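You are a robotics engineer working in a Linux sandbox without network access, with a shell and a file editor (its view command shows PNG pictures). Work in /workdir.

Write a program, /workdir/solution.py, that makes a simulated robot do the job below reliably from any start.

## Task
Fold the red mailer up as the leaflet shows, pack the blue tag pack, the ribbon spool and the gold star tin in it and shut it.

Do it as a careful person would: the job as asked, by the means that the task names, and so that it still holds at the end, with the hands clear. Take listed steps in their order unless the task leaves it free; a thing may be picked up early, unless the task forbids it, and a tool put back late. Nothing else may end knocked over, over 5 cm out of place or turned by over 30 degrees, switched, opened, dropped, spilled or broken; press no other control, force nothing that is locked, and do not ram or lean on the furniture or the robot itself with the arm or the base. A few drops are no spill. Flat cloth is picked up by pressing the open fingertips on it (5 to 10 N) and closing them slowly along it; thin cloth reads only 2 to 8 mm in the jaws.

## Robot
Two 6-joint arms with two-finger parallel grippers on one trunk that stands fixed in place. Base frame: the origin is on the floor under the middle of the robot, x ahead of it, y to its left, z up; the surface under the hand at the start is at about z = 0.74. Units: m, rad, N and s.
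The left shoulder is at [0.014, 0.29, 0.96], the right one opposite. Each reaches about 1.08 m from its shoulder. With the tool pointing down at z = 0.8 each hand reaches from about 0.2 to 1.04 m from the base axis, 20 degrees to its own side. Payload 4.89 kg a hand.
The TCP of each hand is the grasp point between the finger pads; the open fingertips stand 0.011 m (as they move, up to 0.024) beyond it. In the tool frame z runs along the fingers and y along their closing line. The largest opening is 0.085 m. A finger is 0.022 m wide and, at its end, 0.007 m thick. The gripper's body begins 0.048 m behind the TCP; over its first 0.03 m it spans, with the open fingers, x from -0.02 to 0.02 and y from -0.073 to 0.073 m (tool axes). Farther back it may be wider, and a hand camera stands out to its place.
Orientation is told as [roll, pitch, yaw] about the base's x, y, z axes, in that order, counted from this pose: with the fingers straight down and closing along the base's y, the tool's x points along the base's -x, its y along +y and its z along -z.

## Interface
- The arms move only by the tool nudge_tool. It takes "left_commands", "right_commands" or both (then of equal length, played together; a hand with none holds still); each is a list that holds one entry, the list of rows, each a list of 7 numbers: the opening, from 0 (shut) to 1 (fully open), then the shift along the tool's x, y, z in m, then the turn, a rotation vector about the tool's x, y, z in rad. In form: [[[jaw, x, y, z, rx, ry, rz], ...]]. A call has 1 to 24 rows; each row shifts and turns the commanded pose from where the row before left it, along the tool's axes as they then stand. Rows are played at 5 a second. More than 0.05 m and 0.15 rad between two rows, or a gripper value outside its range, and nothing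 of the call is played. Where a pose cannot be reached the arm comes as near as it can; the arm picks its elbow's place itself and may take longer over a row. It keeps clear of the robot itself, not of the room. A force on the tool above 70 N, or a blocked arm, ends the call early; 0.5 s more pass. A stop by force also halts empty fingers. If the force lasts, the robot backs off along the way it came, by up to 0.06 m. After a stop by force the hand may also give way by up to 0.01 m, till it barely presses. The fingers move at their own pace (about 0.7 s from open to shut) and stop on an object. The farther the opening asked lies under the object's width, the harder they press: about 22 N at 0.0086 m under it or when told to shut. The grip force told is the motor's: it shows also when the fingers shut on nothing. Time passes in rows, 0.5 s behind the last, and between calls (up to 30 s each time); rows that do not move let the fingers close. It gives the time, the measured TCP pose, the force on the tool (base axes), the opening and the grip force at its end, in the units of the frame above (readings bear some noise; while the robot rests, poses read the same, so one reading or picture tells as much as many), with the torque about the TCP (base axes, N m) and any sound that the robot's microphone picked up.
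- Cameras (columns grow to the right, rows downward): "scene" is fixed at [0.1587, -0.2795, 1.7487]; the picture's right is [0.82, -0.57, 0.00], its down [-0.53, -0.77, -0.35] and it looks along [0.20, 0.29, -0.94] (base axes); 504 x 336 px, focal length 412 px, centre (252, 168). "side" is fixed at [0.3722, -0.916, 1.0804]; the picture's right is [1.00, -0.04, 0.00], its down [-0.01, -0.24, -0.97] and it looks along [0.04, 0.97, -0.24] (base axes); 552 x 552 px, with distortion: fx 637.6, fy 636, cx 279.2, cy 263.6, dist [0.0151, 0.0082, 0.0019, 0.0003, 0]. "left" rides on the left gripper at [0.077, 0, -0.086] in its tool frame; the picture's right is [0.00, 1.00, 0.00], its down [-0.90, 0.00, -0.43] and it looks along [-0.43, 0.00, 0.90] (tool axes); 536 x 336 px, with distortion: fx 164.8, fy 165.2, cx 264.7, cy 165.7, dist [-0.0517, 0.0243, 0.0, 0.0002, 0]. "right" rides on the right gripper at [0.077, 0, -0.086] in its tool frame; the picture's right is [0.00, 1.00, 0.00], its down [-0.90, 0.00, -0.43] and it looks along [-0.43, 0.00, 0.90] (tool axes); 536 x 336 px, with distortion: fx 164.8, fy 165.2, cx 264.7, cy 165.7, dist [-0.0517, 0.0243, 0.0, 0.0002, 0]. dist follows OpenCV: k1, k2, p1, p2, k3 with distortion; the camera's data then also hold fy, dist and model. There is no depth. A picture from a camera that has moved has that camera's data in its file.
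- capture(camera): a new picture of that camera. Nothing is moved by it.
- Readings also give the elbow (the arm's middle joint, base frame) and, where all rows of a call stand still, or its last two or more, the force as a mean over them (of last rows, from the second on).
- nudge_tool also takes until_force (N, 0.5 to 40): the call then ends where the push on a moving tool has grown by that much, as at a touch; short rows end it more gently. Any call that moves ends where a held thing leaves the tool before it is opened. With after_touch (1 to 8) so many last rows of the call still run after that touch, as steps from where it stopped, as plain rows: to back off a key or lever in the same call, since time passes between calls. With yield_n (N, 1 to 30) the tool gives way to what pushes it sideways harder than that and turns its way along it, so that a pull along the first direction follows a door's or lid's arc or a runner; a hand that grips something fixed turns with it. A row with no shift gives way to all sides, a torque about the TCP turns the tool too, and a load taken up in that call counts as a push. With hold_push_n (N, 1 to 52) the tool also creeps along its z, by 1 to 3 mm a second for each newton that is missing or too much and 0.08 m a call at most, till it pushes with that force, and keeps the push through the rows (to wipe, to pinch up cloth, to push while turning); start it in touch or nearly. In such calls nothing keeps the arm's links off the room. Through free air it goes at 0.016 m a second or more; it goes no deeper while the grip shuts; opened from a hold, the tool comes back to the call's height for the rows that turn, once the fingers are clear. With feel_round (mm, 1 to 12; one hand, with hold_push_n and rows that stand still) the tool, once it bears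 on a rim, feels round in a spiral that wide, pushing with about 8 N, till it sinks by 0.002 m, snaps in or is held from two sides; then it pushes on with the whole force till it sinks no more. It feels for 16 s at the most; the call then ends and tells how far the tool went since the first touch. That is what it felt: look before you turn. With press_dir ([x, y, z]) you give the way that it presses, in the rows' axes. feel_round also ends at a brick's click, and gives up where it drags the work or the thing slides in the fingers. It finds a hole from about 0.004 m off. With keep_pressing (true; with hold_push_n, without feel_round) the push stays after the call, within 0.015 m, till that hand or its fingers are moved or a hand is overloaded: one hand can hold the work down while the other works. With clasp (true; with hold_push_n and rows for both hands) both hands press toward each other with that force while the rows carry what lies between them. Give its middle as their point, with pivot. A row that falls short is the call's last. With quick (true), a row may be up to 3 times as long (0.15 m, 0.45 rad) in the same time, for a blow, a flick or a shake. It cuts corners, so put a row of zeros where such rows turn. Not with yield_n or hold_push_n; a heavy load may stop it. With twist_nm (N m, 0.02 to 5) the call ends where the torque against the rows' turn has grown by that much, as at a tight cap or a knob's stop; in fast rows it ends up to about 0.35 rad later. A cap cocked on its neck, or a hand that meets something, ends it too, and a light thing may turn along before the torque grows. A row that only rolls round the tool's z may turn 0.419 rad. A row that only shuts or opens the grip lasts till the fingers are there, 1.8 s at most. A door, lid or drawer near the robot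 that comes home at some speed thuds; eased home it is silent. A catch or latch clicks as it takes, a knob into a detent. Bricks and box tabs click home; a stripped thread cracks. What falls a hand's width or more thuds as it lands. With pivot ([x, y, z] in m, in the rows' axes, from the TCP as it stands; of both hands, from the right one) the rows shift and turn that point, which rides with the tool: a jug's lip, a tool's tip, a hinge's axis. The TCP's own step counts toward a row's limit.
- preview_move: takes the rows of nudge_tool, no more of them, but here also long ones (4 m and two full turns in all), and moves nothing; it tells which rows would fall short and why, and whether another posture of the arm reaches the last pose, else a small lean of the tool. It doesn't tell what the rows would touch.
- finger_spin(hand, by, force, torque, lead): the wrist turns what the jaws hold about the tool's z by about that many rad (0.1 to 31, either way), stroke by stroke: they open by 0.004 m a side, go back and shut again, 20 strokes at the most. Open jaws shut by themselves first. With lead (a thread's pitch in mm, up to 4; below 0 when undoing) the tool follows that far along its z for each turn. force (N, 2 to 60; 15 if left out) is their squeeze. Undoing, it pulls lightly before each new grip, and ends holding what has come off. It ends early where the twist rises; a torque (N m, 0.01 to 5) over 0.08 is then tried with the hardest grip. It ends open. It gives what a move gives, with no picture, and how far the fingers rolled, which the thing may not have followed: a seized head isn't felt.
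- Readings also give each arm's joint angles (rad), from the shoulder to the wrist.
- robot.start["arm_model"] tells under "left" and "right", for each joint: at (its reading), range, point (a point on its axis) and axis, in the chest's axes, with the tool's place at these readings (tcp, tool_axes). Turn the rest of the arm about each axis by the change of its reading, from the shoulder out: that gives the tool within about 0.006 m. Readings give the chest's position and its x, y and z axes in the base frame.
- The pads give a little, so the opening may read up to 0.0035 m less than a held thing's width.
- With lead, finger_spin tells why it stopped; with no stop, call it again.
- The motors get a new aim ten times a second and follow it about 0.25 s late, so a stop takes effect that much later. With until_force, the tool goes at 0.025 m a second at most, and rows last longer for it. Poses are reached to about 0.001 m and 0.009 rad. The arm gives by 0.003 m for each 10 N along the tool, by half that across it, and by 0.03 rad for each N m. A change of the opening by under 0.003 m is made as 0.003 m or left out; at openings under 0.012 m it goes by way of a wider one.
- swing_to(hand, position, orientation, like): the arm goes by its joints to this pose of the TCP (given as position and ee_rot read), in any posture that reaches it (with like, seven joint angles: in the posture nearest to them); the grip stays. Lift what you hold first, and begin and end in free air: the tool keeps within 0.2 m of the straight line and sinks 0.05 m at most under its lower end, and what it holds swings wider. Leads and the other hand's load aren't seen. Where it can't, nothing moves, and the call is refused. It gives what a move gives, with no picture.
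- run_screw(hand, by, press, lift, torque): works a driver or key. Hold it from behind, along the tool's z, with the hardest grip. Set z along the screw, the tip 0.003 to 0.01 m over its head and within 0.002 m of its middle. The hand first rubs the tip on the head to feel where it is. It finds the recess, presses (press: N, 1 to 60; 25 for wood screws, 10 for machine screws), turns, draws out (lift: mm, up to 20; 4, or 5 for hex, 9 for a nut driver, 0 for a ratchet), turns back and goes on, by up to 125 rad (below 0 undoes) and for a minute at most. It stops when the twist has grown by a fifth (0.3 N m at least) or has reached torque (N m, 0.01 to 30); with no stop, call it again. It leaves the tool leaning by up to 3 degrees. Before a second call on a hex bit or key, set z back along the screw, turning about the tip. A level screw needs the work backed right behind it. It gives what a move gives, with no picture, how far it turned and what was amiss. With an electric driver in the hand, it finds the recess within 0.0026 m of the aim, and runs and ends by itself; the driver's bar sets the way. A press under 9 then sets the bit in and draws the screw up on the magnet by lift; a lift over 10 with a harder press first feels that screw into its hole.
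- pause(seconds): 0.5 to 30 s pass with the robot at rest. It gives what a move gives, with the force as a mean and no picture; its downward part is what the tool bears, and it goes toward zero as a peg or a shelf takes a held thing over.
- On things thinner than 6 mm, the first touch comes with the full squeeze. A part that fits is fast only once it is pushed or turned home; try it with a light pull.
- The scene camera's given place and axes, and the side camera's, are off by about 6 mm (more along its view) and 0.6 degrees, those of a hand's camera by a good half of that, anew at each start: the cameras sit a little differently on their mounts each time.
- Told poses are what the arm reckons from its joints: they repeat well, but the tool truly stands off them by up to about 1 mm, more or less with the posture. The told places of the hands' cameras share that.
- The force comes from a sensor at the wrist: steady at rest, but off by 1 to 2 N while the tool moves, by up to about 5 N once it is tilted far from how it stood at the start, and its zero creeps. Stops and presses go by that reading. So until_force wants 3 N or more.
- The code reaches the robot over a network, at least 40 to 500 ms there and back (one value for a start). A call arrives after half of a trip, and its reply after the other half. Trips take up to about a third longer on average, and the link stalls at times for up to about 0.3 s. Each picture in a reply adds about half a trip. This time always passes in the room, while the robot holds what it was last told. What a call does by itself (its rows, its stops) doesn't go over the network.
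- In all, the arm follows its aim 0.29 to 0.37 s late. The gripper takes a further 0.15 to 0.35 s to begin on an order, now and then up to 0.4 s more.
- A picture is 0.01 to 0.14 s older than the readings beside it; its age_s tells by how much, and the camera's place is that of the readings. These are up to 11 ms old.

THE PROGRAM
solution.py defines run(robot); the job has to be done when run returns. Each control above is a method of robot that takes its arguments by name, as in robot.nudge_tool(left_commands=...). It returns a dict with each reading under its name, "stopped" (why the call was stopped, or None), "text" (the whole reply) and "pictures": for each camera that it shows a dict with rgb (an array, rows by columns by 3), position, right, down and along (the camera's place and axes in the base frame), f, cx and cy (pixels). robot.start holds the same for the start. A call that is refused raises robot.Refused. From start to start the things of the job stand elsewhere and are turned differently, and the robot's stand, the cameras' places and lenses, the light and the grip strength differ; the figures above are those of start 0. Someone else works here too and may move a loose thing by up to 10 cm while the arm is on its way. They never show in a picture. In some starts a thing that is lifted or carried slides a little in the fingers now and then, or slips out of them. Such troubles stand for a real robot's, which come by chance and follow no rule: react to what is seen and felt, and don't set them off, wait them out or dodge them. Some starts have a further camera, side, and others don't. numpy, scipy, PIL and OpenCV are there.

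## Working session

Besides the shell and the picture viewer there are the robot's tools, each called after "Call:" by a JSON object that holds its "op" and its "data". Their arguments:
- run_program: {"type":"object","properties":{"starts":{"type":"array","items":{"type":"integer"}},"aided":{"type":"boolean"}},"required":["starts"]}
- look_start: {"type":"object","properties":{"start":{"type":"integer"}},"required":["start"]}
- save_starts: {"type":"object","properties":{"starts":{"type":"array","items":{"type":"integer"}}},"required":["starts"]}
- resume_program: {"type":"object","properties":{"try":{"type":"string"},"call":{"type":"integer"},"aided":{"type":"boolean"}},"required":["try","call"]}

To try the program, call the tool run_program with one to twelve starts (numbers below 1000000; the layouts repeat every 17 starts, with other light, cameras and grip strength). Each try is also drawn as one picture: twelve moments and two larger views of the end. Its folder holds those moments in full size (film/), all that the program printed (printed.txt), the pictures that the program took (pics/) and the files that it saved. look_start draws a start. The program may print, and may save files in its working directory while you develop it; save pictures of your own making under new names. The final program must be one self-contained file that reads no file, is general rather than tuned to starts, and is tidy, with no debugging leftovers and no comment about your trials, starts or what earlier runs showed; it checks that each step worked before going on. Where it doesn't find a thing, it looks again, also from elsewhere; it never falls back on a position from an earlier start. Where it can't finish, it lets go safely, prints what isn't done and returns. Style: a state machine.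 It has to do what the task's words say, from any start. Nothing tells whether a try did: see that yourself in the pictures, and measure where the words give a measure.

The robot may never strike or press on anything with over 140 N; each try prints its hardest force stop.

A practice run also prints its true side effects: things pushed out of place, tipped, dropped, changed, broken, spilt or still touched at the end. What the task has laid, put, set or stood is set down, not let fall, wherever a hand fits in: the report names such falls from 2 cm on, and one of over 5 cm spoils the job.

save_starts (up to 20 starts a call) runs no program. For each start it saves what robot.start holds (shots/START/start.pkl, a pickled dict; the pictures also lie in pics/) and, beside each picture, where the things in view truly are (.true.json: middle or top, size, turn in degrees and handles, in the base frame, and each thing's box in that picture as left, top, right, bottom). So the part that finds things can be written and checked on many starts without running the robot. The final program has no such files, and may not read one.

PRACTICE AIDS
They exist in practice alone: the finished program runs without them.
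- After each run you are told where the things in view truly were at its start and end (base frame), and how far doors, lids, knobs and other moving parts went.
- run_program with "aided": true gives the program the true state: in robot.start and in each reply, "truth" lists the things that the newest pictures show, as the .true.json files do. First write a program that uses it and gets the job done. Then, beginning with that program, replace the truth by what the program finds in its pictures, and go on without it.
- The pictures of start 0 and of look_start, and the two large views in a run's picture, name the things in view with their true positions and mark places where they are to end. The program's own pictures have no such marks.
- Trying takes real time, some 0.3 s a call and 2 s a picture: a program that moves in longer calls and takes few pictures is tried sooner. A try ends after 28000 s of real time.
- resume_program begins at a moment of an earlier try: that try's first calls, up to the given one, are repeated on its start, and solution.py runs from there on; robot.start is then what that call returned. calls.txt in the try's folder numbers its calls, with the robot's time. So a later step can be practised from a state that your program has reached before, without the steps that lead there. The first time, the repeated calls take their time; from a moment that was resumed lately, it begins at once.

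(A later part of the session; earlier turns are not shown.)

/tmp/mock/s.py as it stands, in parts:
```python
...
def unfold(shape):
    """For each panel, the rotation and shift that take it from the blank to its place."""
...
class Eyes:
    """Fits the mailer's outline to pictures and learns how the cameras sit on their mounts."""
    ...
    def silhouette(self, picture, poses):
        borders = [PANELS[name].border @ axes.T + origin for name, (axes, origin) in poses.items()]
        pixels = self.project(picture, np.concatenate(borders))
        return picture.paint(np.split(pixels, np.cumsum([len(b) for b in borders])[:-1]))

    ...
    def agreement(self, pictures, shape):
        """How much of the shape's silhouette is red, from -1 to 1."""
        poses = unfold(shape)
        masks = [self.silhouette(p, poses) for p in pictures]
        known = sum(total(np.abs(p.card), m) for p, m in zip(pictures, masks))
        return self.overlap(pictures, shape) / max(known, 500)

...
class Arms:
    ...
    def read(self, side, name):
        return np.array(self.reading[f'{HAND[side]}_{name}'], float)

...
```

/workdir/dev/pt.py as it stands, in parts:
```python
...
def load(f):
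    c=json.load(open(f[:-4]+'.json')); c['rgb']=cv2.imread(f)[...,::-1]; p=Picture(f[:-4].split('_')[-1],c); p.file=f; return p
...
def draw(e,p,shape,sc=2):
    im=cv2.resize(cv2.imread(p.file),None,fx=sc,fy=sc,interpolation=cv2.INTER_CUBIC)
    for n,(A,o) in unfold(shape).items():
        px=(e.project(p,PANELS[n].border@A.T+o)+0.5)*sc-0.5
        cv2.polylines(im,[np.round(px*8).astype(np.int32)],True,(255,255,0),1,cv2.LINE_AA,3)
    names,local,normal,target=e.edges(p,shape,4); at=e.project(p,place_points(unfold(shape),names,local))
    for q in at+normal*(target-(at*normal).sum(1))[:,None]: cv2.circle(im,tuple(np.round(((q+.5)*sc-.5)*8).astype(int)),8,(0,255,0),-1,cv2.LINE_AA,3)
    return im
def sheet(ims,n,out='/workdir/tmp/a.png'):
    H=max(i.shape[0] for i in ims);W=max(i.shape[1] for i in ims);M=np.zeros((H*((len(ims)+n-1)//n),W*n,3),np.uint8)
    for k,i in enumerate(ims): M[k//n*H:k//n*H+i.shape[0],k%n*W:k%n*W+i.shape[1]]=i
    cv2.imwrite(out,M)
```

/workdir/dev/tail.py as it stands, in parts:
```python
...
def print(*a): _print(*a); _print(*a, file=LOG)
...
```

```bash
cd /workdir && cat dev/src/60_job*; cat dev/tail.py; cat dev/build.sh
```

```text
# --------------------------------------------------------------------- the state machine

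class Job(Bench):
    """Each state does one step, checks it and returns the next state with its arguments."""

    ATTEMPTS = 4

    def __init__(self, robot):
        super().__init__(robot)
        self.visits = Counter()
        self.attempt = 0
        self.place = None
        self.goods = {}
        self.packed = []

    def run(self, state=('search',)):
        while state:
            self.attempt = self.visits[state]
            self.visits[state] += 1
            label = ' '.join([state[0].replace('_', ' ')] + [HAND.get(a, a) for a in state[1:]])
            if self.attempt == self.ATTEMPTS:
                self.let_go()
                print(f'Not done: "{label}" and the steps after it.')
                return
            print(label)
            try:
                state = self.step(state)
            except Setback as setback:
                print(f'  setback: {setback}')
                self.let_go()
        print('The mailer is folded, packed and shut.')

    def step(self, state):
        return getattr(self, state[0])(*state[1:])

    def face(self, x, y):
        """Lays the next moves out around a point of the table, square to the robot."""
        self.arms.frame = turn(Z, -90), vec(np.clip(x, 540, 700), np.clip(y, -150, 250), 0)

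    def search(self):
        """Finds the flat blank, from new viewpoints if need be."""
        if self.attempt:
            self.face(560, (100, 250, -150)[self.attempt - 1])
            self.arms.glide_both({side: [parked(side)] for side in HAND})
            pictures = self.pictures()
        else:
            self.face(560, 100)
            pictures = [Picture(*item) for item in self.arms.robot.start['pictures'].items()
                        if item[0] != 'side']
        self.shape = self.eyes.find_blank(pictures)
        expect(self.eyes.agreement(pictures, self.shape) > 0.6, 'no flat blank in sight')
        return 'survey',

    def survey(self):
        """Views the blank from several poses, which also calibrates the cameras."""
        axes, origin = frame_of(self.shape)
        self.face(*(origin + 100 * axes[:, 1])[:2])
        pictures = []
        for view in (lambda side: Pose(vec(side * 160, -30, 230), leaning(side, 28, 0, side * X), 0),
                     lambda side: Pose(vec(side * 170, -40, 150), leaning(side, 10), 0),
                     parked):
            self.arms.glide_both({side: [view(side)] for side in HAND})
            pictures += self.pictures(('left', 'right'))
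        pictures += self.pictures(('scene',))
        self.shape = self.eyes.find_blank(pictures[-3:])
        shape, doubt = self.eyes.refine(pictures, self.shape, [], learn=True)
        expect(min(self.eyes.agreement([p], shape) for p in pictures[:-1]) > 0.8
               and max(doubt.values()) < 2, 'the views of the blank disagree')
        self.adopt(shape)
        sightings = {name: self.eyes.find_good(pictures[-3:], good) for name, good in GOODS.items()}
        self.goods = {name: foot for name, (foot, score) in sightings.items() if score > 0.1}
        self.place = self.eyes.find_room(pictures, shape, self.goods.values())
        return 'raise_lid',

    def raise_lid(self):
        """Lifts the lid by its flap, slides the blank to the work place, creases the back wall."""
        side, arms = LEFT, self.arms
        if self.attempt:
            self.look({'back wall': (0, 0, 100), 'flap': (0, 0, 60)})
            if self.shape['back wall'] > 60:
                return 'set_back_wall',
        edge = Edge((side * 15, WALL_Y + DEPTH + LID), Y, FLAP, side * X)
        bracing = leaning(-side, 42)
        arms.glide_both({-side: [Pose(vec(-side * 20, 185, 120), bracing, 0)],
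                         side: [Pose(vec(side * 60, 270, 150), edge.axes, 25.5)]})
        self.look()
        self.pin(-side, (-side * 20, 185), bracing)
        if self.shape['flap'] < 15:
            self.crease(side, edge, 9 + self.attempt)
        self.take_edge(side, edge)
        self.unpin()
        self.pin(-side, (-side * 20, 20), bracing, 20)
        arms.move(side, [carrying_lid(side, a) for a in range(4, 61, 7)])
        self.expect_card(side)
        self.slide_to(dict(self.shape, **dict(zip(PLACE, self.place))))
        arms.move(side, [carrying_lid(side, a) for a in (50, 40, 32)])
        self.unpin()
        self.pin(-side, (-side * 160, 0), leaning(-side, 32), 35)
        self.holder = -side, 'strip'
        arms.move(side, [carrying_lid(side, a) for a in (*range(40, 132, 7), 131, 131)])
        self.expect_card(side)
        arms.wait(3)
        arms.move(side, [carrying_lid(side, a) for a in range(123, 76, -8)])
        arms.grip(side, 42)
        here = arms.pose(side)
        arms.glide(side, [Pose(here.tip - 50 * here.axes[:, 2]), Pose(vec(side * 170, -20, 280))])
        self.park(side)
        self.look({'back wall': (0, 72, 100), 'flap': (-10, 12, 60)})
        expect(self.shape['back wall'] > 60, 'the back wall did not stay up')
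        return 'set_back_wall',

    def slide_to(self, shape):
        """Both hands take the mailer along to a new place."""
        (axes, origin), target = self.arms.frame, frame_of(shape)[1]
        shift, swing = (target - origin) @ axes, wrap(shape['yaw'] - self.shape['yaw'])
        count = int(np.linalg.norm(shift) / 15 + abs(swing) / 4) + 2
        shares = np.arange(1, count + 1) / count
        poses = {side: self.arms.pose(side) for side in HAND}
        self.arms.move_both({
            side: [Pose(turn(Z, k * swing) @ pose.tip + k * shift, turn(Z, k * swing) @ pose.axes)
                   for k in shares] for side, pose in poses.items()})
        self.adopt(shape)

    def overbend(self):
        """Angles to push a wall through; slow at the end, where its ears have to give way."""
        return [*range(92, 135, 7), *np.linspace(136, 168 + 2 * self.attempt, 18)]

    def set_back_wall(self):
        """Bends the back wall far over, so that it springs back to upright."""
        side, arms = LEFT, self.arms
        self.hold(-side, 'strip')
        behind = WALL_Y + 75 + 193 * max(0, cos(self.shape['back wall']))

        def at(angle):
            return Pose(vec(side * 15, WALL_Y + 6, HALF_CARD) + 60 * vec(0, cos(angle), sin(angle)))

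        arms.glide(side, [Pose(vec(side * 215, -20, 150), leaning(side, 0, 0, side * X), 0),
                          Pose(vec(side * 215, behind, 130)), Pose(vec(side * 15, behind, 125))])
        arms.move(side, [Pose(vec(side * 15, 110, 100))], step=20)
        arms.move(side, [at(a) for a in self.overbend()], step=15)
        arms.wait(4)
        arms.glide(side, [at(a) for a in range(160, 90, -10)]
                   + [Pose(vec(side * 15, 90, 100)), Pose(vec(side * 15, 140, 130)),
                      Pose(vec(side * 215, 140, 140)), Pose(vec(side * 215, -20, 160))])
        self.park(side)
        self.look({'back wall': (50, 92, 110),
                   **{ear_name(s, BACK): (-70, -38, 10) for s in HAND}})
        expect(self.shape['back wall'] > 86, 'the back wall leans back')
        return 'set_front_wall',

    def set_front_wall(self):
        """Creases the front wall and bends it far over, so that it springs back to upright."""
        side, arms = RIGHT, self.arms
        if self.attempt:
            self.look({'front wall': (0, 0, 110)})
        self.hold(-side, 'floor')
        edge = Edge((side * 35, -WALL_Y), -Y, FRONT_HEIGHT, side * X)
        arms.glide(side, [Pose(vec(side * 190, -150, 150), edge.axes, 25.5),
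                          Pose(vec(side * 35, -150, 90))])
        if self.shape['front wall'] < 15:
            self.crease(side, edge, 9 + self.attempt)
        self.push_up(side, edge, 88, 12)
        gap, axes = 17, leaning(side, 0, 20, side * X)

        def at(angle):
            return Pose(edge.point(angle, 60, HALF_CARD) + gap / 2 * vec(0, cos(20), sin(20)),
                        axes, gap)

        arms.move(side, [at(a) for a in self.overbend()])
        arms.wait(4)
        arms.glide(side, [at(a) for a in range(156, 85, -10)]
                   + [Pose(at(86).tip + 50 * Z), Pose(vec(side * 150, -90, 150))])
        self.park(side)
        self.look({'front wall': (0, 92, 110),
                   **{ear_name(s, FRONT): (-70, -38, 10) for s in HAND}})
        expect(self.shape['front wall'] > 86, 'the front wall leans out')
        return 'fold_ears', RIGHT

    def fold_ears(self, side):
        """Turns both ears of one side in, past square for their spring."""
        arms = self.arms
        self.hold(-side, 'inside')
        arms.glide(side, [Pose(vec(side * 200, -10, 125), leaning(side, 47))])
        for end in (BACK, FRONT):
            arms.glide(side, [Pose(vec(side * 195, end * 130, 40)),
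                              Pose(vec(side * 118, end * 130, 14))])
            arms.move(side, [poking_ear(side, end, a) for a in (*range(-20, 146, 11), 152)], step=15)
            arms.wait(4)
            arms.glide(side, [poking_ear(side, end, a) for a in (135, 115, 95, 75)]
                       + [Pose(poking_ear(side, end, 75).tip + vec(side * 70, 0, 15))])
        self.park(side)
        ears = [ear_name(side, end) for end in WALL]
        self.look(dict.fromkeys(ears, (-50, 88, 110)))
        expect(min(self.shape[ear] for ear in ears) > 60, 'an ear sticks out')
        return ('fold_ears', LEFT) if side == RIGHT else ('square_walls',)

    def square_walls(self):
        """Pushes sagging walls upright, or their ears would block the side walls' roll."""
        side, arms = LEFT, self.arms
        self.hold(-side, 'inside')
        for end, (x, y, z) in ((FRONT, (78, 71, 55)), (BACK, (110, 66, 140))):
            if self.shape[WALL[end]] < 87:
                clear = end * (y + z / 2 + 10)
                way = [Pose(vec(side * 210, -20, 130), leaning(side, 65)),
                       Pose(vec(side * 200, clear, z + 10)), Pose(vec(side * x, clear, z))]
                arms.glide(side, way)
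                arms.move(side, [Pose(vec(side * x, end * y, z))], step=8)
                arms.wait(4)
                arms.glide(side, way[::-1])
                self.park(side)
                self.look({WALL[end]: (60, 90, 100)})
        expect(self.attempt or min(self.shape[wall] for wall in WALL.values()) > 84, 'a wall sags')
        return 'raise_side', LEFT

    def raise_side(self, side):
        """Creases the inner wall, then lifts the outer wall by it."""
        arms, outer, inner = self.arms, part(side, 'outer'), part(side, 'inner')
        if self.attempt:
            self.look({outer: (0, 0, 70), inner: (0, 0, 70)})
        self.hold(-side, 'inside')
        if self.shape[outer] < 25:
            edge = Edge((side * INNER_X, 0), side * X, INNER_HEIGHT, -Y)
            arms.glide(side, [Pose(vec(side * 235, -10, 100), edge.axes, 25.5)])
            if self.shape[inner] < 15:
                self.crease(side, edge, 8.5 + self.attempt)
            self.take_edge(side, edge)
            arms.move(side, [carrying_side(side, a, 80 + a / 8) for a in (*range(16, 87, 7), 86, 86)])
            self.expect_card(side)
            arms.glide(side, [carrying_side(side, *pose) for pose in (
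                (86, 90, 32, 21), (86, 90, 32, 21), (70, 85, 45, 25), (55, 80, 60, 25),
                (45, 70, 85, 30))], step=15)
            self.park(side)
            self.look({outer: (0, 42, 70), inner: (0, 26, 70)})
            expect(self.shape[outer] > 25, 'the outer wall did not stay up')
        return 'roll_side', side

    def roll_side(self, side):
        """Rolls the inner wall over the ears and presses its tabs into the floor's slots."""
        arms = self.arms
        outer, rim, inner = (part(side, name) for name in ('outer', 'rim', 'inner'))
        self.hold(-side, 'inside')
        arms.glide(side, [straddling_side(side, (246, 104), (215, 130)),
                          straddling_side(side, (242, 26), (205, 78))])
        arms.move(side, [straddling_side(side, (172, 26), (135, 78)),
                         straddling_side(side, (137, 36), (100, 88))], step=15)
        arms.move(side, [straddling_side(side, (116, 47), (80, 98)),
                         rolling(side, 50, 42, 60, 0)], step=10)
        arms.move(side, [rolling(side, angle, 42, height, forward) for angle, height, forward in (
            (65, 60, 5), (80, 59, 11), (95, 57, 17), (110, 53, 22), (122, 49, 25))])
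        arms.move(side, [rolling(side, *pose) for pose in (
            (135, 45, 44), (141, 46, 41), (147, 47, 38), (152, 48, 35), (157, 49, 33),
            (161, 50, 30), (165, 51, 28), (168, 52, 26), (171, 53, 24))])
        arms.move(side, [Pose(vec(side * 90, 20, z), leaning(side, 0, 25), 13.6)
                         for z in (26, 26, 26, 20)])
        arms.clicks = 0
        arms.press(side, 15, 6)
        for _ in range(3):
            arms.grip(side, 0, 5)
            arms.press(side, 45, 6)
            arms.press(side, 45, 8, gap=17)
            if arms.clicks:
                break
        tip = arms.pose(side).tip
        arms.glide(side, [Pose(tip + 30 * Z, None, 30)])
        arms.glide(side, [Pose(tip + 110 * Z)])
        self.park(side)
        self.look({outer: (30, 90, 95), rim: (0, 90, 95), inner: (20, 90, 130)})
        expect(self.shape[outer] > 80, 'the side wall sprang open')
        locked = {outer, rim, inner, *(ear_name(side, end) for end in WALL)}
        self.shape.update(dict.fromkeys(locked, 90.0))
        self.loose -= locked
        return ('raise_side', RIGHT) if side == LEFT else ('pack', PACK.name)

    def pack(self, name):
        """Picks one good up and sets it down on the mailer's floor."""
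        good, arms = GOODS[name], self.arms
        self.clear()
        self.look()
        try:
            side, frame = self.approach(good)
            self.pick(side, good)
        finally:
            arms.frame = frame_of(self.shape)
        self.set_down(side, good, frame)
        if good is PACK:
            self.push_aside(side)
        arms.glide(side, [Pose(vec(0, -20, 135), leaning(side, 0), 60)])
        self.pictures()
        self.packed.append(name)
        left = [other for other in GOODS if other not in self.packed]
        return ('pack', left[0]) if left else ('fold_wing', LEFT)

    def approach(self, good):
        """Hovers over a good until a close picture shows it right under the fingers."""
        pictures = self.pictures()
        for other in GOODS.values():
            if other.name not in self.packed:
                self.goods[other.name], score = self.eyes.find_good(pictures, other)
                expect(other is not good or score > 0.1, f'the {good.name} is not in sight')
        foot, yaw, _ = self.eyes.fit_good(pictures, good, self.goods[good.name], [BOARD])
        side = None
        for _ in range(4):
            side, heading = self.choose_grasp(good, foot, yaw, side)
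            self.arms.glide(side, self.way_to(side, good, foot, heading)[:-1])
            aimed, pictures = foot, self.pictures(('scene', HAND[side]))
            near, score = self.eyes.find_good(pictures, good, foot[:2] - 180, foot[:2] + 180)
            expect(score > 0.1, f'the {good.name} is not in sight')
            foot, yaw, _ = self.eyes.fit_good(pictures[1:], good, near, [0, BOARD])
            twist = 0 if good.round else wrap(yaw - heading, 180)
            if np.linalg.norm((foot - aimed)[:2]) < 15 and abs(twist) < 15:
                self.arms.frame = turn(Z, heading + twist), foot
                return side, self.arms.frame
        raise Setback(f'the {good.name} does not stay in one place')

    def way_to(self, side, good, foot, heading):
        """From above, to a hover over a good and on to its grip; in the mailer's frame."""
        axes, origin = frame_of(self.shape)
        tool = turn(Z, wrap(heading - self.shape['yaw'])) @ leaning(side, 0, good.lean)
        grip = (foot - origin) @ axes + 6 * Z
        tip = self.arms.pose(side).tip
        return [Pose(vec(*tip[:2], max(tip[2], 130))), Pose(grip + 125 * Z, tool, OPEN),
                Pose(grip + 60 * Z), Pose(grip)]

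    def choose_grasp(self, good, foot, yaw, side):
        """The hand and heading that reach a good with most room for the fingers."""
        axes, origin = frame_of(self.shape)

        def awkwardness(heading):
            ends = np.outer((1, -1), turn(Z, heading)[:, 0])
            cost = abs(wrap(heading - self.shape['yaw'])) / 90
            for name, other in self.goods.items():
                if name != good.name and name not in self.packed:
                    gaps = np.linalg.norm(foot + ends * (good.width / 2 + 16) - other, axis=1)
                    cost += np.maximum(GOODS[name].length / 2 + 10 - gaps, 0).sum()
            outside = np.abs((foot + 70 * ends - origin) @ axes)[:, :2] - (95, 63)
            return cost + np.maximum(20 - outside.max(axis=1), 0).sum()

        headings = self.shape['yaw'] + np.arange(0, 360, 30) if good.round else (yaw, yaw + 180)
        near = RIGHT if (foot - origin) @ axes[:, 0] > 0 else LEFT
        for hand in [side] if side else (near, -near):
            for heading in sorted(headings, key=awkwardness):
                if self.arms.reaches(hand, self.way_to(hand, good, foot, heading)):
                    return hand, heading
        raise Setback(f'the {good.name} is out of reach')

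    def pick(self, side, good):
        arms, axes = self.arms, leaning(side, 0, good.lean)
        arms.glide(side, [Pose(vec(0, 0, z), axes, good.width + 18) for z in (50, 26)])
        expect(not arms.move(side, [Pose(vec(0, 0, 6))], step=5, until_force=6),
               f'a finger came down on the {good.name}')
        arms.grip(side, good.width - 10, 6)
        self.expect_good(side, good)
        arms.glide(side, [Pose(vec(0, 0, 25)), Pose(vec(0, 0, 105))], step=20, laden=True)
        self.expect_good(side, good)

    def expect_good(self, side, good):
        expect(-5 < self.arms.width(side) - good.width < 5, f'the {good.name} is not in the hand')

    def set_down(self, side, good, origin):
        arms, axes = self.arms, leaning(side, 0, good.lean)
        grip = good.spot + 6 * Z

        def above(height):
            return Pose(grip - axes[:, 2] * height / cos(good.lean), axes)

        arms.glide(side, [Pose(vec(side * 215, -40, 110), axes), above(100), above(12)], laden=True)
        self.expect_good(side, good)
        arms.move(side, [above(-5)], step=3, until_force=4, laden=True)
        arms.grip(side, good.width + 6, 5)
        arms.glide(side, [above(28)], step=15)
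        if good is not PACK:
            arms.glide(side, [above(100)])

    def push_aside(self, side):
        """Slides the tag pack toward the left wall to make room for the round goods."""
        arms, (x, y, floor) = self.arms, PACK.spot
        reach = PACK.width / 2 + 5
        arms.glide(side, [Pose(vec(x + reach + 8, y, 32), None, 0)] * 4
                   + [Pose(vec(x + reach + 8, y, floor + 5))])
        arms.move(side, [Pose(vec(PACK_ASIDE + reach, y, floor + 5))], step=6)
        arms.glide(side, [Pose(vec(0, y, 20)), Pose(vec(0, -8, 110))])

    def fold_wing(self, side):
        """Folds a wing of the lid nearly flat, so that it springs back to square."""
        arms, wing = self.arms, part(side, 'wing')
        self.hold(-side, 'astride')
        arms.glide(side, [Pose(vec(side * 210, -30, 140), leaning(side, 68)),
                          Pose(vec(side * 200, 90, 125)), poking_wing(side, 0, 14)])
        arms.move(side, [poking_wing(side, a)
                         for a in (0, 8, 16, 24, 32, *range(45, 151, 15), 160, 168, 174)])
        arms.wait(5)
        arms.glide(side, [poking_wing(side, a) for a in (155, 135, 115, 95, 75)]
                   + [Pose(poking_wing(side, 75).tip + vec(side * 65, -30, 15))])
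        self.park(side)
        self.look({wing: (0, 95, 115)})
        expect(self.shape[wing] > 86, 'the wing stands too wide')
        return ('fold_wing', RIGHT) if side == LEFT else ('bend_flap',)

    def bend_flap(self):
        """Bends the flap square by a pinch; its spring has to hold the lid shut later."""
        side, arms = RIGHT, self.arms
        self.hold(-side, 'rim')
        start = self.shape['flap']

        def at(angle, gap=0, radius=44):
            return pinching(LID_HINGE + vec(side * 20, 0, LID), Y, 90 + angle, radius, side * X, gap)

        over = at(start, 60, 90)
        arms.glide(side, [over._replace(tip=vec(side * 150, 20, 285)), over, at(start, 60)])
        arms.move(side, [at(start, gap) for gap in (42, 25, 8, 0, 0, 0, 0)])
        self.expect_card(side)
        arms.move(side, [at(a) for a in (*np.linspace(start, 88, 7), 88, 88, 88)])
        arms.glide(side, [at(a) for a in (75, 62, 52)] + [at(52, 34)] * 4
                   + [at(46, 34, 95), Pose(vec(side * 170, -30, 270))])
        self.park(side)
        self.look({'flap': (0, 45, 70)})
        expect(self.shape['flap'] > 32, 'the flap did not stay bent')
        return 'shut_lid',

    def shut_lid(self):
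        """Lowers the lid with the flap held in, so that it passes inside the front wall."""
        side, arms = RIGHT, self.arms
        if self.attempt:
            self.look({'lid': (0, 0, 92), 'flap': (20, 55, 110)})
        self.hold(-side, 'rim')
        lid = self.shape['lid']
        first = bending_flap(side, lid, 25)
        arms.glide(side, [Pose(vec(side * 170, -30, 285)),
                          first._replace(tip=vec(*first.tip[:2], 285)), first])
        arms.move(side, [bending_flap(side, lid, a) for a in (40, 55, 70, 80, 90, 99, 107)])
        arms.move(side, [lowering_lid(side, a, 108, 15, 40) for a in range(2, 23, 4) if a > lid]
                  + [Pose(arms.pose(side).tip)] * (lid >= 22))
        jammed = arms.move(side, [lowering_lid(side, *pose) for pose in (
            (28, 110, 20, 39), (34, 112, 25, 38), (40, 114, 30, 37), (46, 115, 35, 36),
            (52, 116, 40, 34), (56, 116, 42, 32), (60, 116, 44, 30), (64, 114, 45, 28),
            (68, 110, 45, 26)) if pose[0] > lid], until_force=14)
        expect(not jammed, 'the lid jams')
        arms.move(side, [pressing_lid(side, a, behind, span) for a, behind, span in (
            (69, 45, (55, 5)), (72, 40, (60, 0)), (76, 35, (60, -5)), (80, 30, (60, -8)),
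            (85, 25, (60, -10)))])
        arms.move(side, [pressing_lid(side, a, 25, (60, -10)) for a in range(88, 97, 2)],
                  until_force=15)
        arms.wait(8)
        tip = arms.pose(side).tip
        arms.glide(side, [Pose(tip + 40 * Z), Pose(tip + vec(side * 100, 0, 100))])
        return 'inspect',

    def inspect(self):
        """With the hands clear, the lid has to stay down."""
        self.clear()
        self.arms.wait(5)
        self.look({'lid': (0, 90, 92), 'flap': (20, 90, 110)})
        return None if self.shape['lid'] > 85 else ('shut_lid',)


def run(robot):
    Job(robot).run()


# ======================================================================= dev only
import pickle, glob, time, os
np.set_printoptions(precision=1, suppress=True, linewidth=250)
SHORT = {'front wall': 'F', 'back wall': 'B', 'lid': 'lid', 'flap': 'tk'}
TRUE = {'front wall': 'front wall', 'back wall': 'back wall', 'lid': 'lid', 'flap': 'tuck flap'}
for _s in ('right', 'left'):
    for _k, _t, _c in (('wing', 'lid wing', 'w'), ('back ear', 'back ear', 'be'), ('front ear', 'front ear', 'fe'),
                       ('outer', 'outer wall', 'o'), ('rim', 'wall top', 't'), ('inner', 'inner wall', 'i')):
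        SHORT[f'{_s} {_k}'] = _s[0].upper() + _c; TRUE[f'{_s} {_k}'] = f'{_s} {_t}'
LOG = open('log.txt', 'w', buffering=1)
_print = print
def print(*a): _print(*a); _print(*a, file=LOG)
def log(*a): _print(*a, file=LOG)
class Spy:
    def __init__(s, robot, n=0):
        s.r, s.n, s.start, s.Refused, s.truth, s.job, s.prev, s.prevg = robot, n, robot.start, robot.Refused, {}, None, {}, {}
        s.note(robot.start)
    def note(s, L): s.truth.update({t['name']: t for t in L.get('truth', [])})
    def true(s):
        d = {k: s.truth['red mailer ' + v]['now'] for k, v in TRUE.items() if 'red mailer ' + v in s.truth}
        if 'red mailer' in s.truth:
            m = s.truth['red mailer']; d.update(x=m['centre'][0] * 1e3, y=m['centre'][1] * 1e3, yaw=m['yaw'])
        return d
    def __getattr__(s, name):
        def f(**kw):
            import sys
            s.n += 1; L = getattr(s.r, name)(**kw); s.note(L)
            if name == 'preview_move': log(f'#{s.n} preview', L['text'][:150].replace('\n', ' ')); return L
            fr = sys._getframe(1); where = []
            while fr and len(where) < 1:
                if isinstance(fr.f_locals.get('self'), Bench): where.append(f'{fr.f_code.co_name}:{fr.f_lineno}')
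                fr = fr.f_back
            t = f'#{s.n} {where[0] if where else ""}'
            if name == 'capture':
                if os.path.exists('/workdir/dev/pt.py'): pickle.dump((kw['camera'], s.truth), open(f'truth_{s.n}.pkl', 'wb'))
                t = None
            else:
                A, o = s.job.arms.frame; t += f" t{L['time']:.0f}"
                for h in ('left', 'right'):
                    if h + '_commands' in kw or name == 'pause':
                        R = Rotation.from_euler('xyz', L[h + '_ee_rot']).as_matrix() @ HANGING; w = L[h + '_grip_width'] * 1e3
                        tip = (np.array(L[h + '_position']) * 1e3 - TABLE + R[:, 2] * overhang(w) - o) @ A
                        F = np.array(L[h + '_contact_force']) @ A
                        t += f" {h[0]}({tip[0]:.1f},{tip[1]:.1f},{tip[2]:.1f})" + (f" F({F[0]:.0f},{F[1]:.0f},{F[2]:.0f})" if np.abs(F).max() > 2 else '') + (f' w{w:.1f}' if w > .4 else '')
                st = L['stopped'] or ''
                t += ' TOUCH' if 'as much as was asked' in st else ' LEFT' if 'held thing left' in st else ' ' + st[:150] if st else ''
                t += ''.join(' !' + l[:200] for l in L['text'].split('\n') if 'hear' in l or 'out of reach' in l)
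            d = s.true(); ch = ''
            for k, v in d.items():
                if abs(v - s.prev.get(k, 0)) >= 1.5: ch += f' {SHORT.get(k, k)}={v:.0f}'; s.prev[k] = v
            if s.job and s.job.shape:
                A, o = frame_of(s.job.shape)
                for g in GOODS:
                    if g in s.truth:
                        c = np.array(s.truth[g]['centre']) * 1e3 - TABLE
                        if np.linalg.norm(c - s.prevg.get(g, c + 9)) > 2:
                            s.prevg[g] = c; q = (c - o) @ A; ch += f" {g.split()[-1]}({q[0]:.0f},{q[1]:.0f},{q[2]:.0f}" + (f" tilt{s.truth[g]['tilt']}" if s.truth[g]['tilt'] else '') + ')'
            if t or ch: log(t or f'#{s.n}', '>>' + ch if ch else '')
            return L
        return f
class DevJob(Job):
    def step(self, state):
        spy = self.arms.robot; d = {k: v for k, v in self.__dict__.items() if k not in ('arms', 'eyes', 'step', 'ATTEMPTS')}
        d['visits'] = self.visits - Counter([state])
        a = {k: v for k, v in self.arms.__dict__.items() if k != 'robot'}; a['aim'] = {k: tuple(v) for k, v in a['aim'].items()}
        a['reading'] = {k: v for k, v in a['reading'].items() if k != 'pictures'}
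        pickle.dump((state, d, a, self.eyes.mounts, spy.truth), open(f'state_{spy.n}.pkl', 'wb'))
        log(f'=== {state} after call {spy.n}')
        return super().step(state)
    def adopt(self, shape):
        super().adopt(shape); d = self.arms.robot.true()
        log(f'   saw', ' '.join(f"{SHORT.get(k, k)}={shape[k]:.0f}" + (f"({shape[k] - d[k]:+.1f})" if k in d else '') for k in (*PLACE, *sorted(self.loose))), 'agree %.2f' % getattr(self.eyes, 'agreed', 0))
_agreement = Eyes.agreement
def _agree(self, *a): self.agreed = _agreement(self, *a); return self.agreed
Eyes.agreement = _agree
def run(robot):
    spy = Spy(robot, RESUME[1] if RESUME else 0); state = ('search',)
    if RESUME:
        state, d, a, mounts, spy.truth = pickle.load(open(glob.glob(f'/workdir/runs/{RESUME[0]:03d}_*{RESUME[2]}')[0] + f'/state_{RESUME[1]}.pkl', 'rb'))
        spy.start = dict(a['reading'], **robot.start); job = DevJob(spy); job.__dict__.update(d); job.eyes.mounts = mounts
        job.arms.__dict__.update(a, aim={k: Pose(*v) for k, v in a['aim'].items()})
    else: job = DevJob(spy)
    spy.job = job
    if STOP:
        step = job.step
        job.step = lambda st: None if st[0] == STOP or ' '.join(map(str, st)) == STOP else step(st)
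    if ONCE: job.ATTEMPTS = ONCE
    job.run(state)
#!/bin/bash
# build.sh final | build.sh dev [RESUME] [STOP] [ATTEMPTS]
cd /workdir; cat dev/src/*.py > solution.py
if [ "$1" = dev ]; then echo "RESUME, STOP, ONCE = ${2:-None}, '${3}', ${4:-0}" >> solution.py; cat dev/tail.py >> solution.py; fi
```

```bash
cd /workdir && tail -75 runs/041_start9/log.txt; ls runs/041_start9 runs/041_start9/pics | tail -80; cat dev/pt.py dev/m.py
```

```text
#144 roll_side:1171 t297 l(-76.2,20.1,60.3) w42.2 >> Lt=12 Li=107
#145 roll_side:1173 t300 l(-85.1,20.4,33.3) F(7,-0,8) w19.5 >> Lt=42 Li=124
#146 roll_side:1176 t302 l(-87.8,20.4,23.4) F(2,-1,-1) w14.7 LEFT >> Lt=50
#147 roll_side:1176 t303 l(-89.0,20.0,22.3) F(5,2,3) w14.1 >> Lfe=90 Lt=52
#148 roll_side:1179 t304 l(-89.3,20.2,17.2) F(3,-1,15) w13.4 >> B=82 Lt=55 Li=121
#149 roll_side:1181 t306 l(-90.5,20.0,17.0) F(-1,-4,12) w9.3 >> Lt=58
#150 roll_side:1182 t308 l(-90.5,20.1,16.6) F(-2,-4,44) w9.3 >> Lt=60 Li=120
#151 roll_side:1183 t311 l(-89.5,19.5,15.0) F(-0,-4,46) w16.6 >> Lt=70 Li=106
#152 roll_side:1181 t313 l(-90.7,19.8,14.6) F(-2,-9,42) w9.3 >> B=83 Lt=73
#153 roll_side:1182 t315 l(-90.6,20.1,14.1) F(-1,-2,44) w9.3 >> Lt=80 Li=101
#154 roll_side:1183 t318 l(-89.6,19.8,12.9) F(0,-4,45) w17.3 !heard: click, click >> Lt=90 Li=90
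#155 roll_side:1187 t319 l(-90.4,19.6,24.0) w30.1 >> B=88
#156 roll_side:1188 t321 l(-89.6,20.1,122.6) w30.1 
#157 park:801 t323 l(-168.8,-49.9,200.3) 
   saw x=606(-1.0) y=155(-0.1) yaw=-92(+0.2) B=87(-0.6) tk=17(+0.0) F=88(-0.4) Lbe=82(-7.2) Lfe=83(-6.8) Li=107(+17.1) Lo=91(+1.4) Lt=22(-67.1) Rbe=100(+13.6) Rfe=84(-3.8) agree 0.90
raise side right
=== ('raise_side', 1) after call 160
#161 unpin:820 t325 r(46.7,-11.0,21.9) 
#162 park:801 t329 r(170.6,-49.8,199.5) 
#163 hold:843 t333 l(-47.2,-8.7,40.4) 
#164 pin:806 t334 l(-45.5,-7.6,7.7) 
#165 pin:807 t336 l(-45.4,-7.7,4.6) F(-1,-8,30) 
   saw x=606(-1.0) y=155(-0.3) yaw=-92(+0.1) B=87(-0.4) tk=15(-1.6) F=86(-2.2) Rbe=115(+28.7) Rfe=85(-2.7) agree 0.94
#168 raise_side:1146 t338 r(236.0,-10.4,101.0) w25.6 
#169 crease:869 t339 r(237.6,-0.2,8.3) w25.6 
#170 crease:870 t341 r(238.0,-0.1,2.7) w25.6 TOUCH 
#171 crease:878 t345 r(193.6,-0.2,54.2) w25.9 >> Ro=3 Rt=13 Ri=42 y=157
#172 crease:881 t348 r(231.0,-0.1,43.1) w25.6 >> Ro=-0 Rt=1 Ri=18
#173 push_up:891 t351 r(162.9,1.0,52.2) F(3,-0,1) w42.9 >> Ro=8 Rt=14 Ri=53 x=608
#174 take_edge:897 t353 r(178.5,0.4,48.3) F(-9,0,0) w3.2 >> Ro=9 Rt=12 Ri=57 y=155
#175 raise_side:1150 t356 r(99.6,1.1,114.7) F(2,1,4) w2.9 >> Ro=85 Rt=-4 Ri=10
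#176 raise_side:1152 t360 r(178.8,1.1,138.3) w28.5 >> Rt=1 Ri=27
#177 park:801 t362 r(170.2,-49.9,199.7) 
   saw x=607(-0.6) y=155(-0.2) yaw=-92(+0.0) B=88(-0.2) tk=15(-1.1) F=86(-2.4) Rbe=121(+35.1) Rfe=89(+1.4) Ri=36(+9.0) Ro=38(-47.5) agree 0.93
roll side right
=== ('roll_side', 1) after call 180
#181 roll_side:1165 t364 r(223.8,-0.4,52.3) w64.0 >> Ro=41
#182 roll_side:1167 t366 r(118.0,0.7,61.4) w64.0 >> Rbe=89 Rfe=89 Ro=85
#183 roll_side:1169 t368 r(78.8,1.0,85.1) w61.1 >> Ro=90 Rt=7 Ri=40
#184 roll_side:1171 t370 r(75.8,20.7,60.3) F(-1,0,3) w42.2 >> Rt=12 Ri=107
#185 roll_side:1173 t374 r(84.7,20.0,31.5) w19.2 LEFT >> Rt=38 Ri=129
#186 roll_side:1173 t374 r(86.0,20.1,31.0) F(-5,2,2) w18.9 
#187 roll_side:1176 t376 r(89.1,20.0,22.6) F(-4,1,4) w14.4 >> Rt=51 Ri=125
#188 roll_side:1179 t378 r(89.1,20.3,17.9) F(-3,-1,14) w14.1 >> Rt=55 Ri=121
#189 roll_side:1181 t380 r(90.2,20.2,17.3) F(-0,-3,14) w9.3 >> Rt=61 Ri=119
#190 roll_side:1182 t382 r(90.1,20.2,17.2) F(6,-6,45) w9.3 
#191 roll_side:1183 t385 r(88.1,19.7,13.2) F(1,-4,45) w16.6 !heard: click, click >> Rt=94 Ri=86
#192 roll_side:1187 t386 r(90.3,19.5,20.3) w30.1 
#193 roll_side:1188 t387 r(88.7,19.7,124.3) w30.1 >> B=89
#194 park:801 t389 r(169.6,-50.2,199.8) 
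   saw x=608(-0.4) y=155(-0.1) yaw=-92(+0.0) B=89(-0.3) tk=16(-0.8) F=86(-3.0) Rbe=84(-5.6) Rfe=83(-6.6) Ri=90(+4.0) Ro=91(+1.1) Rt=96(+2.8) agree 0.93
pack blue tag pack
=== ('pack', 'blue tag pack') after call 197
#198 unpin:820 t391 l(-45.4,-10.4,23.7) 
#199 park:801 t395 l(-169.1,-49.8,200.1) 
   saw x=608(-0.1) y=155(-0.3) yaw=-92(+0.2) B=89(-0.2) tk=15(-1.6) F=88(-1.3) agree 0.85
#206 preview every row is in reach
#207 approach:1227 t402 r(364.8,-19.5,74.3) w85.1 
#210 pick:1271 t404 r(1.1,-0.4,26.2) w63.4 
#211 pick:1272 t405 r(-0.4,0.5,6.0) w63.4 
#212 pick:1274 t408 r(-0.3,0.8,6.7) w42.2 
#213 pick:1276 t410 r(-0.0,-0.2,105.5) w42.2 >> pack(364,-19,115)
#214 set_down:1289 t414 r(-15.8,3.2,21.5) w42.2 >> pack(-15,4,23)
#215 set_down:1291 t416 r(-16.1,4.4,9.8) w42.2 TOUCH >> pack(-16,5,11)
#216 set_down:1292 t418 r(-16.0,4.4,9.5) w51.5 
#217 set_down:1293 t419 r(-15.6,1.8,37.2) w51.5 
#218 push_aside:1301 t421 r(19.3,4.0,8.2) 
#219 push_aside:1303 t423 r(-19.5,3.9,7.8) >> pack(-54,4,11)
#220 push_aside:1304 t425 r(0.3,-8.1,109.7) 
#221 pack:1210 t426 r(0.1,-20.3,135.7) w60.8 
pack ribbon spool
=== ('pack', 'ribbon spool') after call 224
#225 park:801 t428 r(170.2,-48.8,199.5) 
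  setback: the mailer does not look as it should
Not done: "pack ribbon spool" and the steps after it.
138_scene.json
138_scene.png
139_left.json
139_left.png
140_right.json
140_right.png
147_scene.json
147_scene.png
148_left.json
148_left.png
149_right.json
149_right.png
156_scene.json
156_scene.png
157_left.json
157_left.png
158_right.json
158_right.png
170_scene.json
170_scene.png
171_left.json
171_left.png
172_right.json
172_right.png
192_scene.json
192_scene.png
193_left.json
193_left.png
194_right.json
194_right.png
200_left.json
200_left.png
201_right.json
201_right.png
214_scene.json
214_scene.png
215_left.json
215_left.png
216_right.json
216_right.png
232_scene.json
232_scene.png
233_left.json
233_left.png
234_right.json
234_right.png
237_scene.json
237_scene.png
238_left.json
238_left.png
239_right.json
239_right.png
240_scene.json
240_scene.png
241_left.json
241_left.png
242_right.json
242_right.png
245_scene.json
245_scene.png
246_right.json
246_right.png
260_scene.json
260_scene.png
261_left.json
261_left.png
262_right.json
262_right.png
264_scene.json
264_scene.png
265_left.json
265_left.png
266_right.json
266_right.png
267_scene.json
267_scene.png
268_left.json
268_left.png
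269_right.json
269_right.png
# offline perception helpers
import glob,json,pickle,time,sys
exec(''.join(open(f).read() for f in sorted(glob.glob('/workdir/dev/src/[0-2]*.py'))))
np.set_printoptions(precision=2,suppress=True,linewidth=200)
def load(f):
    c=json.load(open(f[:-4]+'.json')); c['rgb']=cv2.imread(f)[...,::-1]; p=Picture(f[:-4].split('_')[-1],c); p.file=f; return p
def truth(n):
    d={}
    for f in glob.glob(f'/workdir/shots/{n}/pics/*.true.json'):
        for t in json.load(open(f))['things']: d[t['name']]=t
    return d
def draw(e,p,shape,sc=2):
    im=cv2.resize(cv2.imread(p.file),None,fx=sc,fy=sc,interpolation=cv2.INTER_CUBIC)
    for n,(A,o) in unfold(shape).items():
        px=(e.project(p,PANELS[n].border@A.T+o)+0.5)*sc-0.5
        cv2.polylines(im,[np.round(px*8).astype(np.int32)],True,(255,255,0),1,cv2.LINE_AA,3)
    names,local,normal,target=e.edges(p,shape,4); at=e.project(p,place_points(unfold(shape),names,local))
    for q in at+normal*(target-(at*normal).sum(1))[:,None]: cv2.circle(im,tuple(np.round(((q+.5)*sc-.5)*8).astype(int)),8,(0,255,0),-1,cv2.LINE_AA,3)
    return im
def sheet(ims,n,out='/workdir/tmp/a.png'):
    H=max(i.shape[0] for i in ims);W=max(i.shape[1] for i in ims);M=np.zeros((H*((len(ims)+n-1)//n),W*n,3),np.uint8)
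    for k,i in enumerate(ims): M[k//n*H:k//n*H+i.shape[0],k%n*W:k%n*W+i.shape[1]]=i
    cv2.imwrite(out,M)
import sys,cv2,numpy as np,glob,os
# m.py out ncols scale files...
out,n,sc=sys.argv[1],int(sys.argv[2]),float(sys.argv[3])
ims=[]
for f in sys.argv[4:]:
    crop=None
    if ':' in f: f,c=f.split(':'); crop=list(map(int,c.split(',')))
    im=cv2.imread(f)
    if crop: im=im[crop[1]:crop[3],crop[0]:crop[2]]
    im=cv2.resize(im,None,fx=sc,fy=sc,interpolation=cv2.INTER_CUBIC if sc>1 else cv2.INTER_AREA)
    cv2.putText(im,os.path.basename(f)[:-4],(4,14),0,0.5,(0,255,0),1)
    ims.append(im)
H=max(i.shape[0] for i in ims);W=max(i.shape[1] for i in ims)
r=(len(ims)+n-1)//n
M=np.zeros((H*r,W*n,3),np.uint8)
for k,i in enumerate(ims): M[k//n*H:k//n*H+i.shape[0],k%n*W:k%n*W+i.shape[1]]=i
cv2.imwrite(out,M)
```

```bash
cd /workdir && python3 dev/m.py tmp/a.png 3 1 runs/041_start9/pics/26[0-6]_*.png && echo ok
```

```text
ok
```

View /workdir/tmp/a.png

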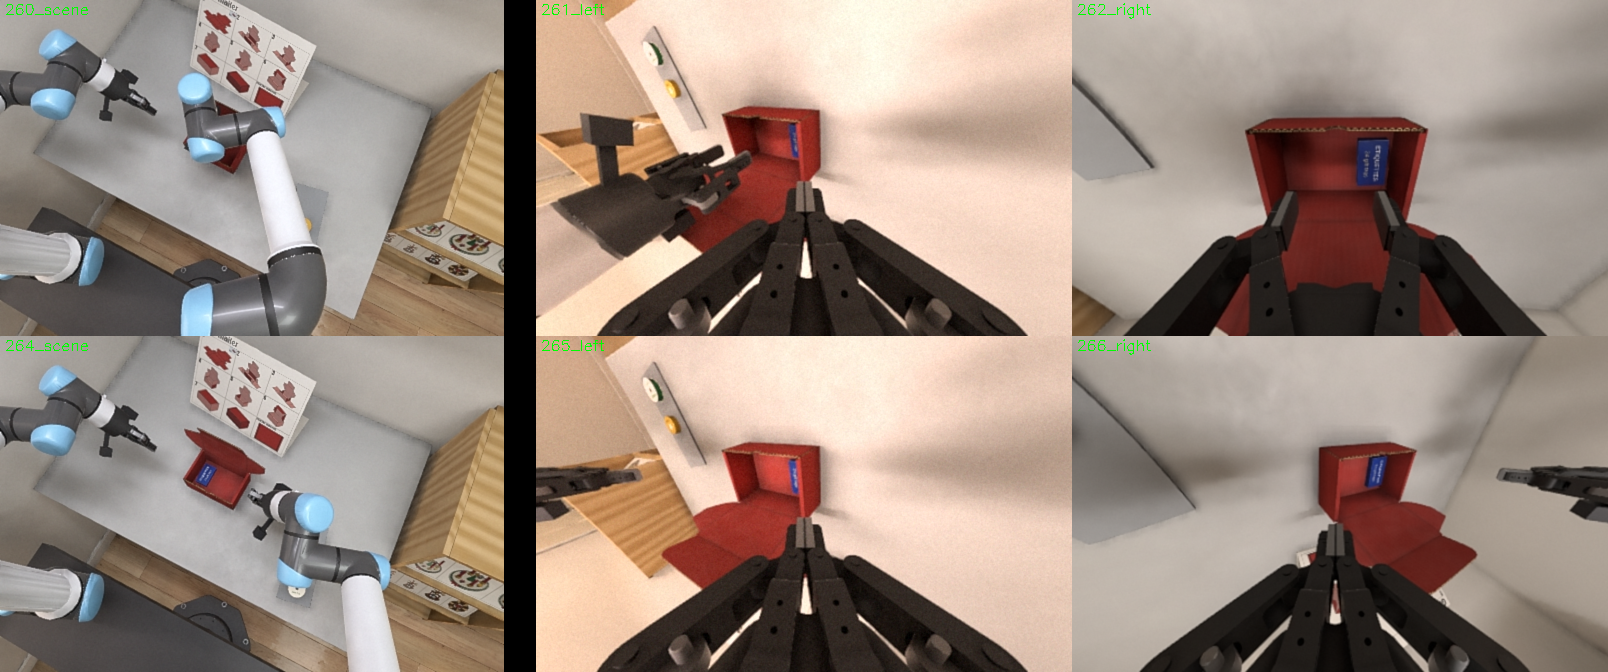

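```bash
cd /workdir && cat > tmp/t.py <<'E'
exec(open('/workdir/dev/pt.py').read())
state,d,a,mounts,tr=pickle.load(open('runs/041_start9/state_224.pkl','rb'))
e=Eyes(); e.mounts=mounts; shape=d['shape']
print({k:round(float(v)) for k,v in shape.items()}, d['loose'])
ps=[load(f) for f in sorted(glob.glob('runs/041_start9/pics/26[4-6]_*.png'))+['runs/041_start9/pics/262_right.png']]
ims=[]
for p in ps:
    print(p.file,e.agreement([p],shape))
    im=draw(e,p,shape); ims.append(im)
    m=e.silhouette(p,unfold(shape))
    v=np.zeros(p.red.shape+(3,),np.uint8); v[p.card>0]=(0,0,255); v[p.card<0]=(200,200,200); v[(p.card<0)&(m>0)]=(0,255,0)
    ims.append(cv2.resize(v,None,fx=2,fy=2,interpolation=0))
sheet([i[100:600,200:900] for i in ims],2)
E
python3 tmp/t.py
```

```text
{'floor': 0, 'front wall': 88, 'back wall': 89, 'lid': 0, 'flap': 15, 'right front ear': 90, 'right back ear': 90, 'right wing': 0, 'right outer': 90, 'right rim': 90, 'right inner': 90, 'left front ear': 90, 'left back ear': 90, 'left wing': 0, 'left outer': 90, 'left rim': 90, 'left inner': 90, 'x': 608, 'y': 155, 'yaw': -92} {'back wall', 'front wall', 'flap'}
runs/041_start9/pics/264_scene.png 0.5561540533261512
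runs/041_start9/pics/265_left.png 0.8033621221468229
runs/041_start9/pics/266_right.png 0.7862369724295957
runs/041_start9/pics/262_right.png 0.7860055455879953
```

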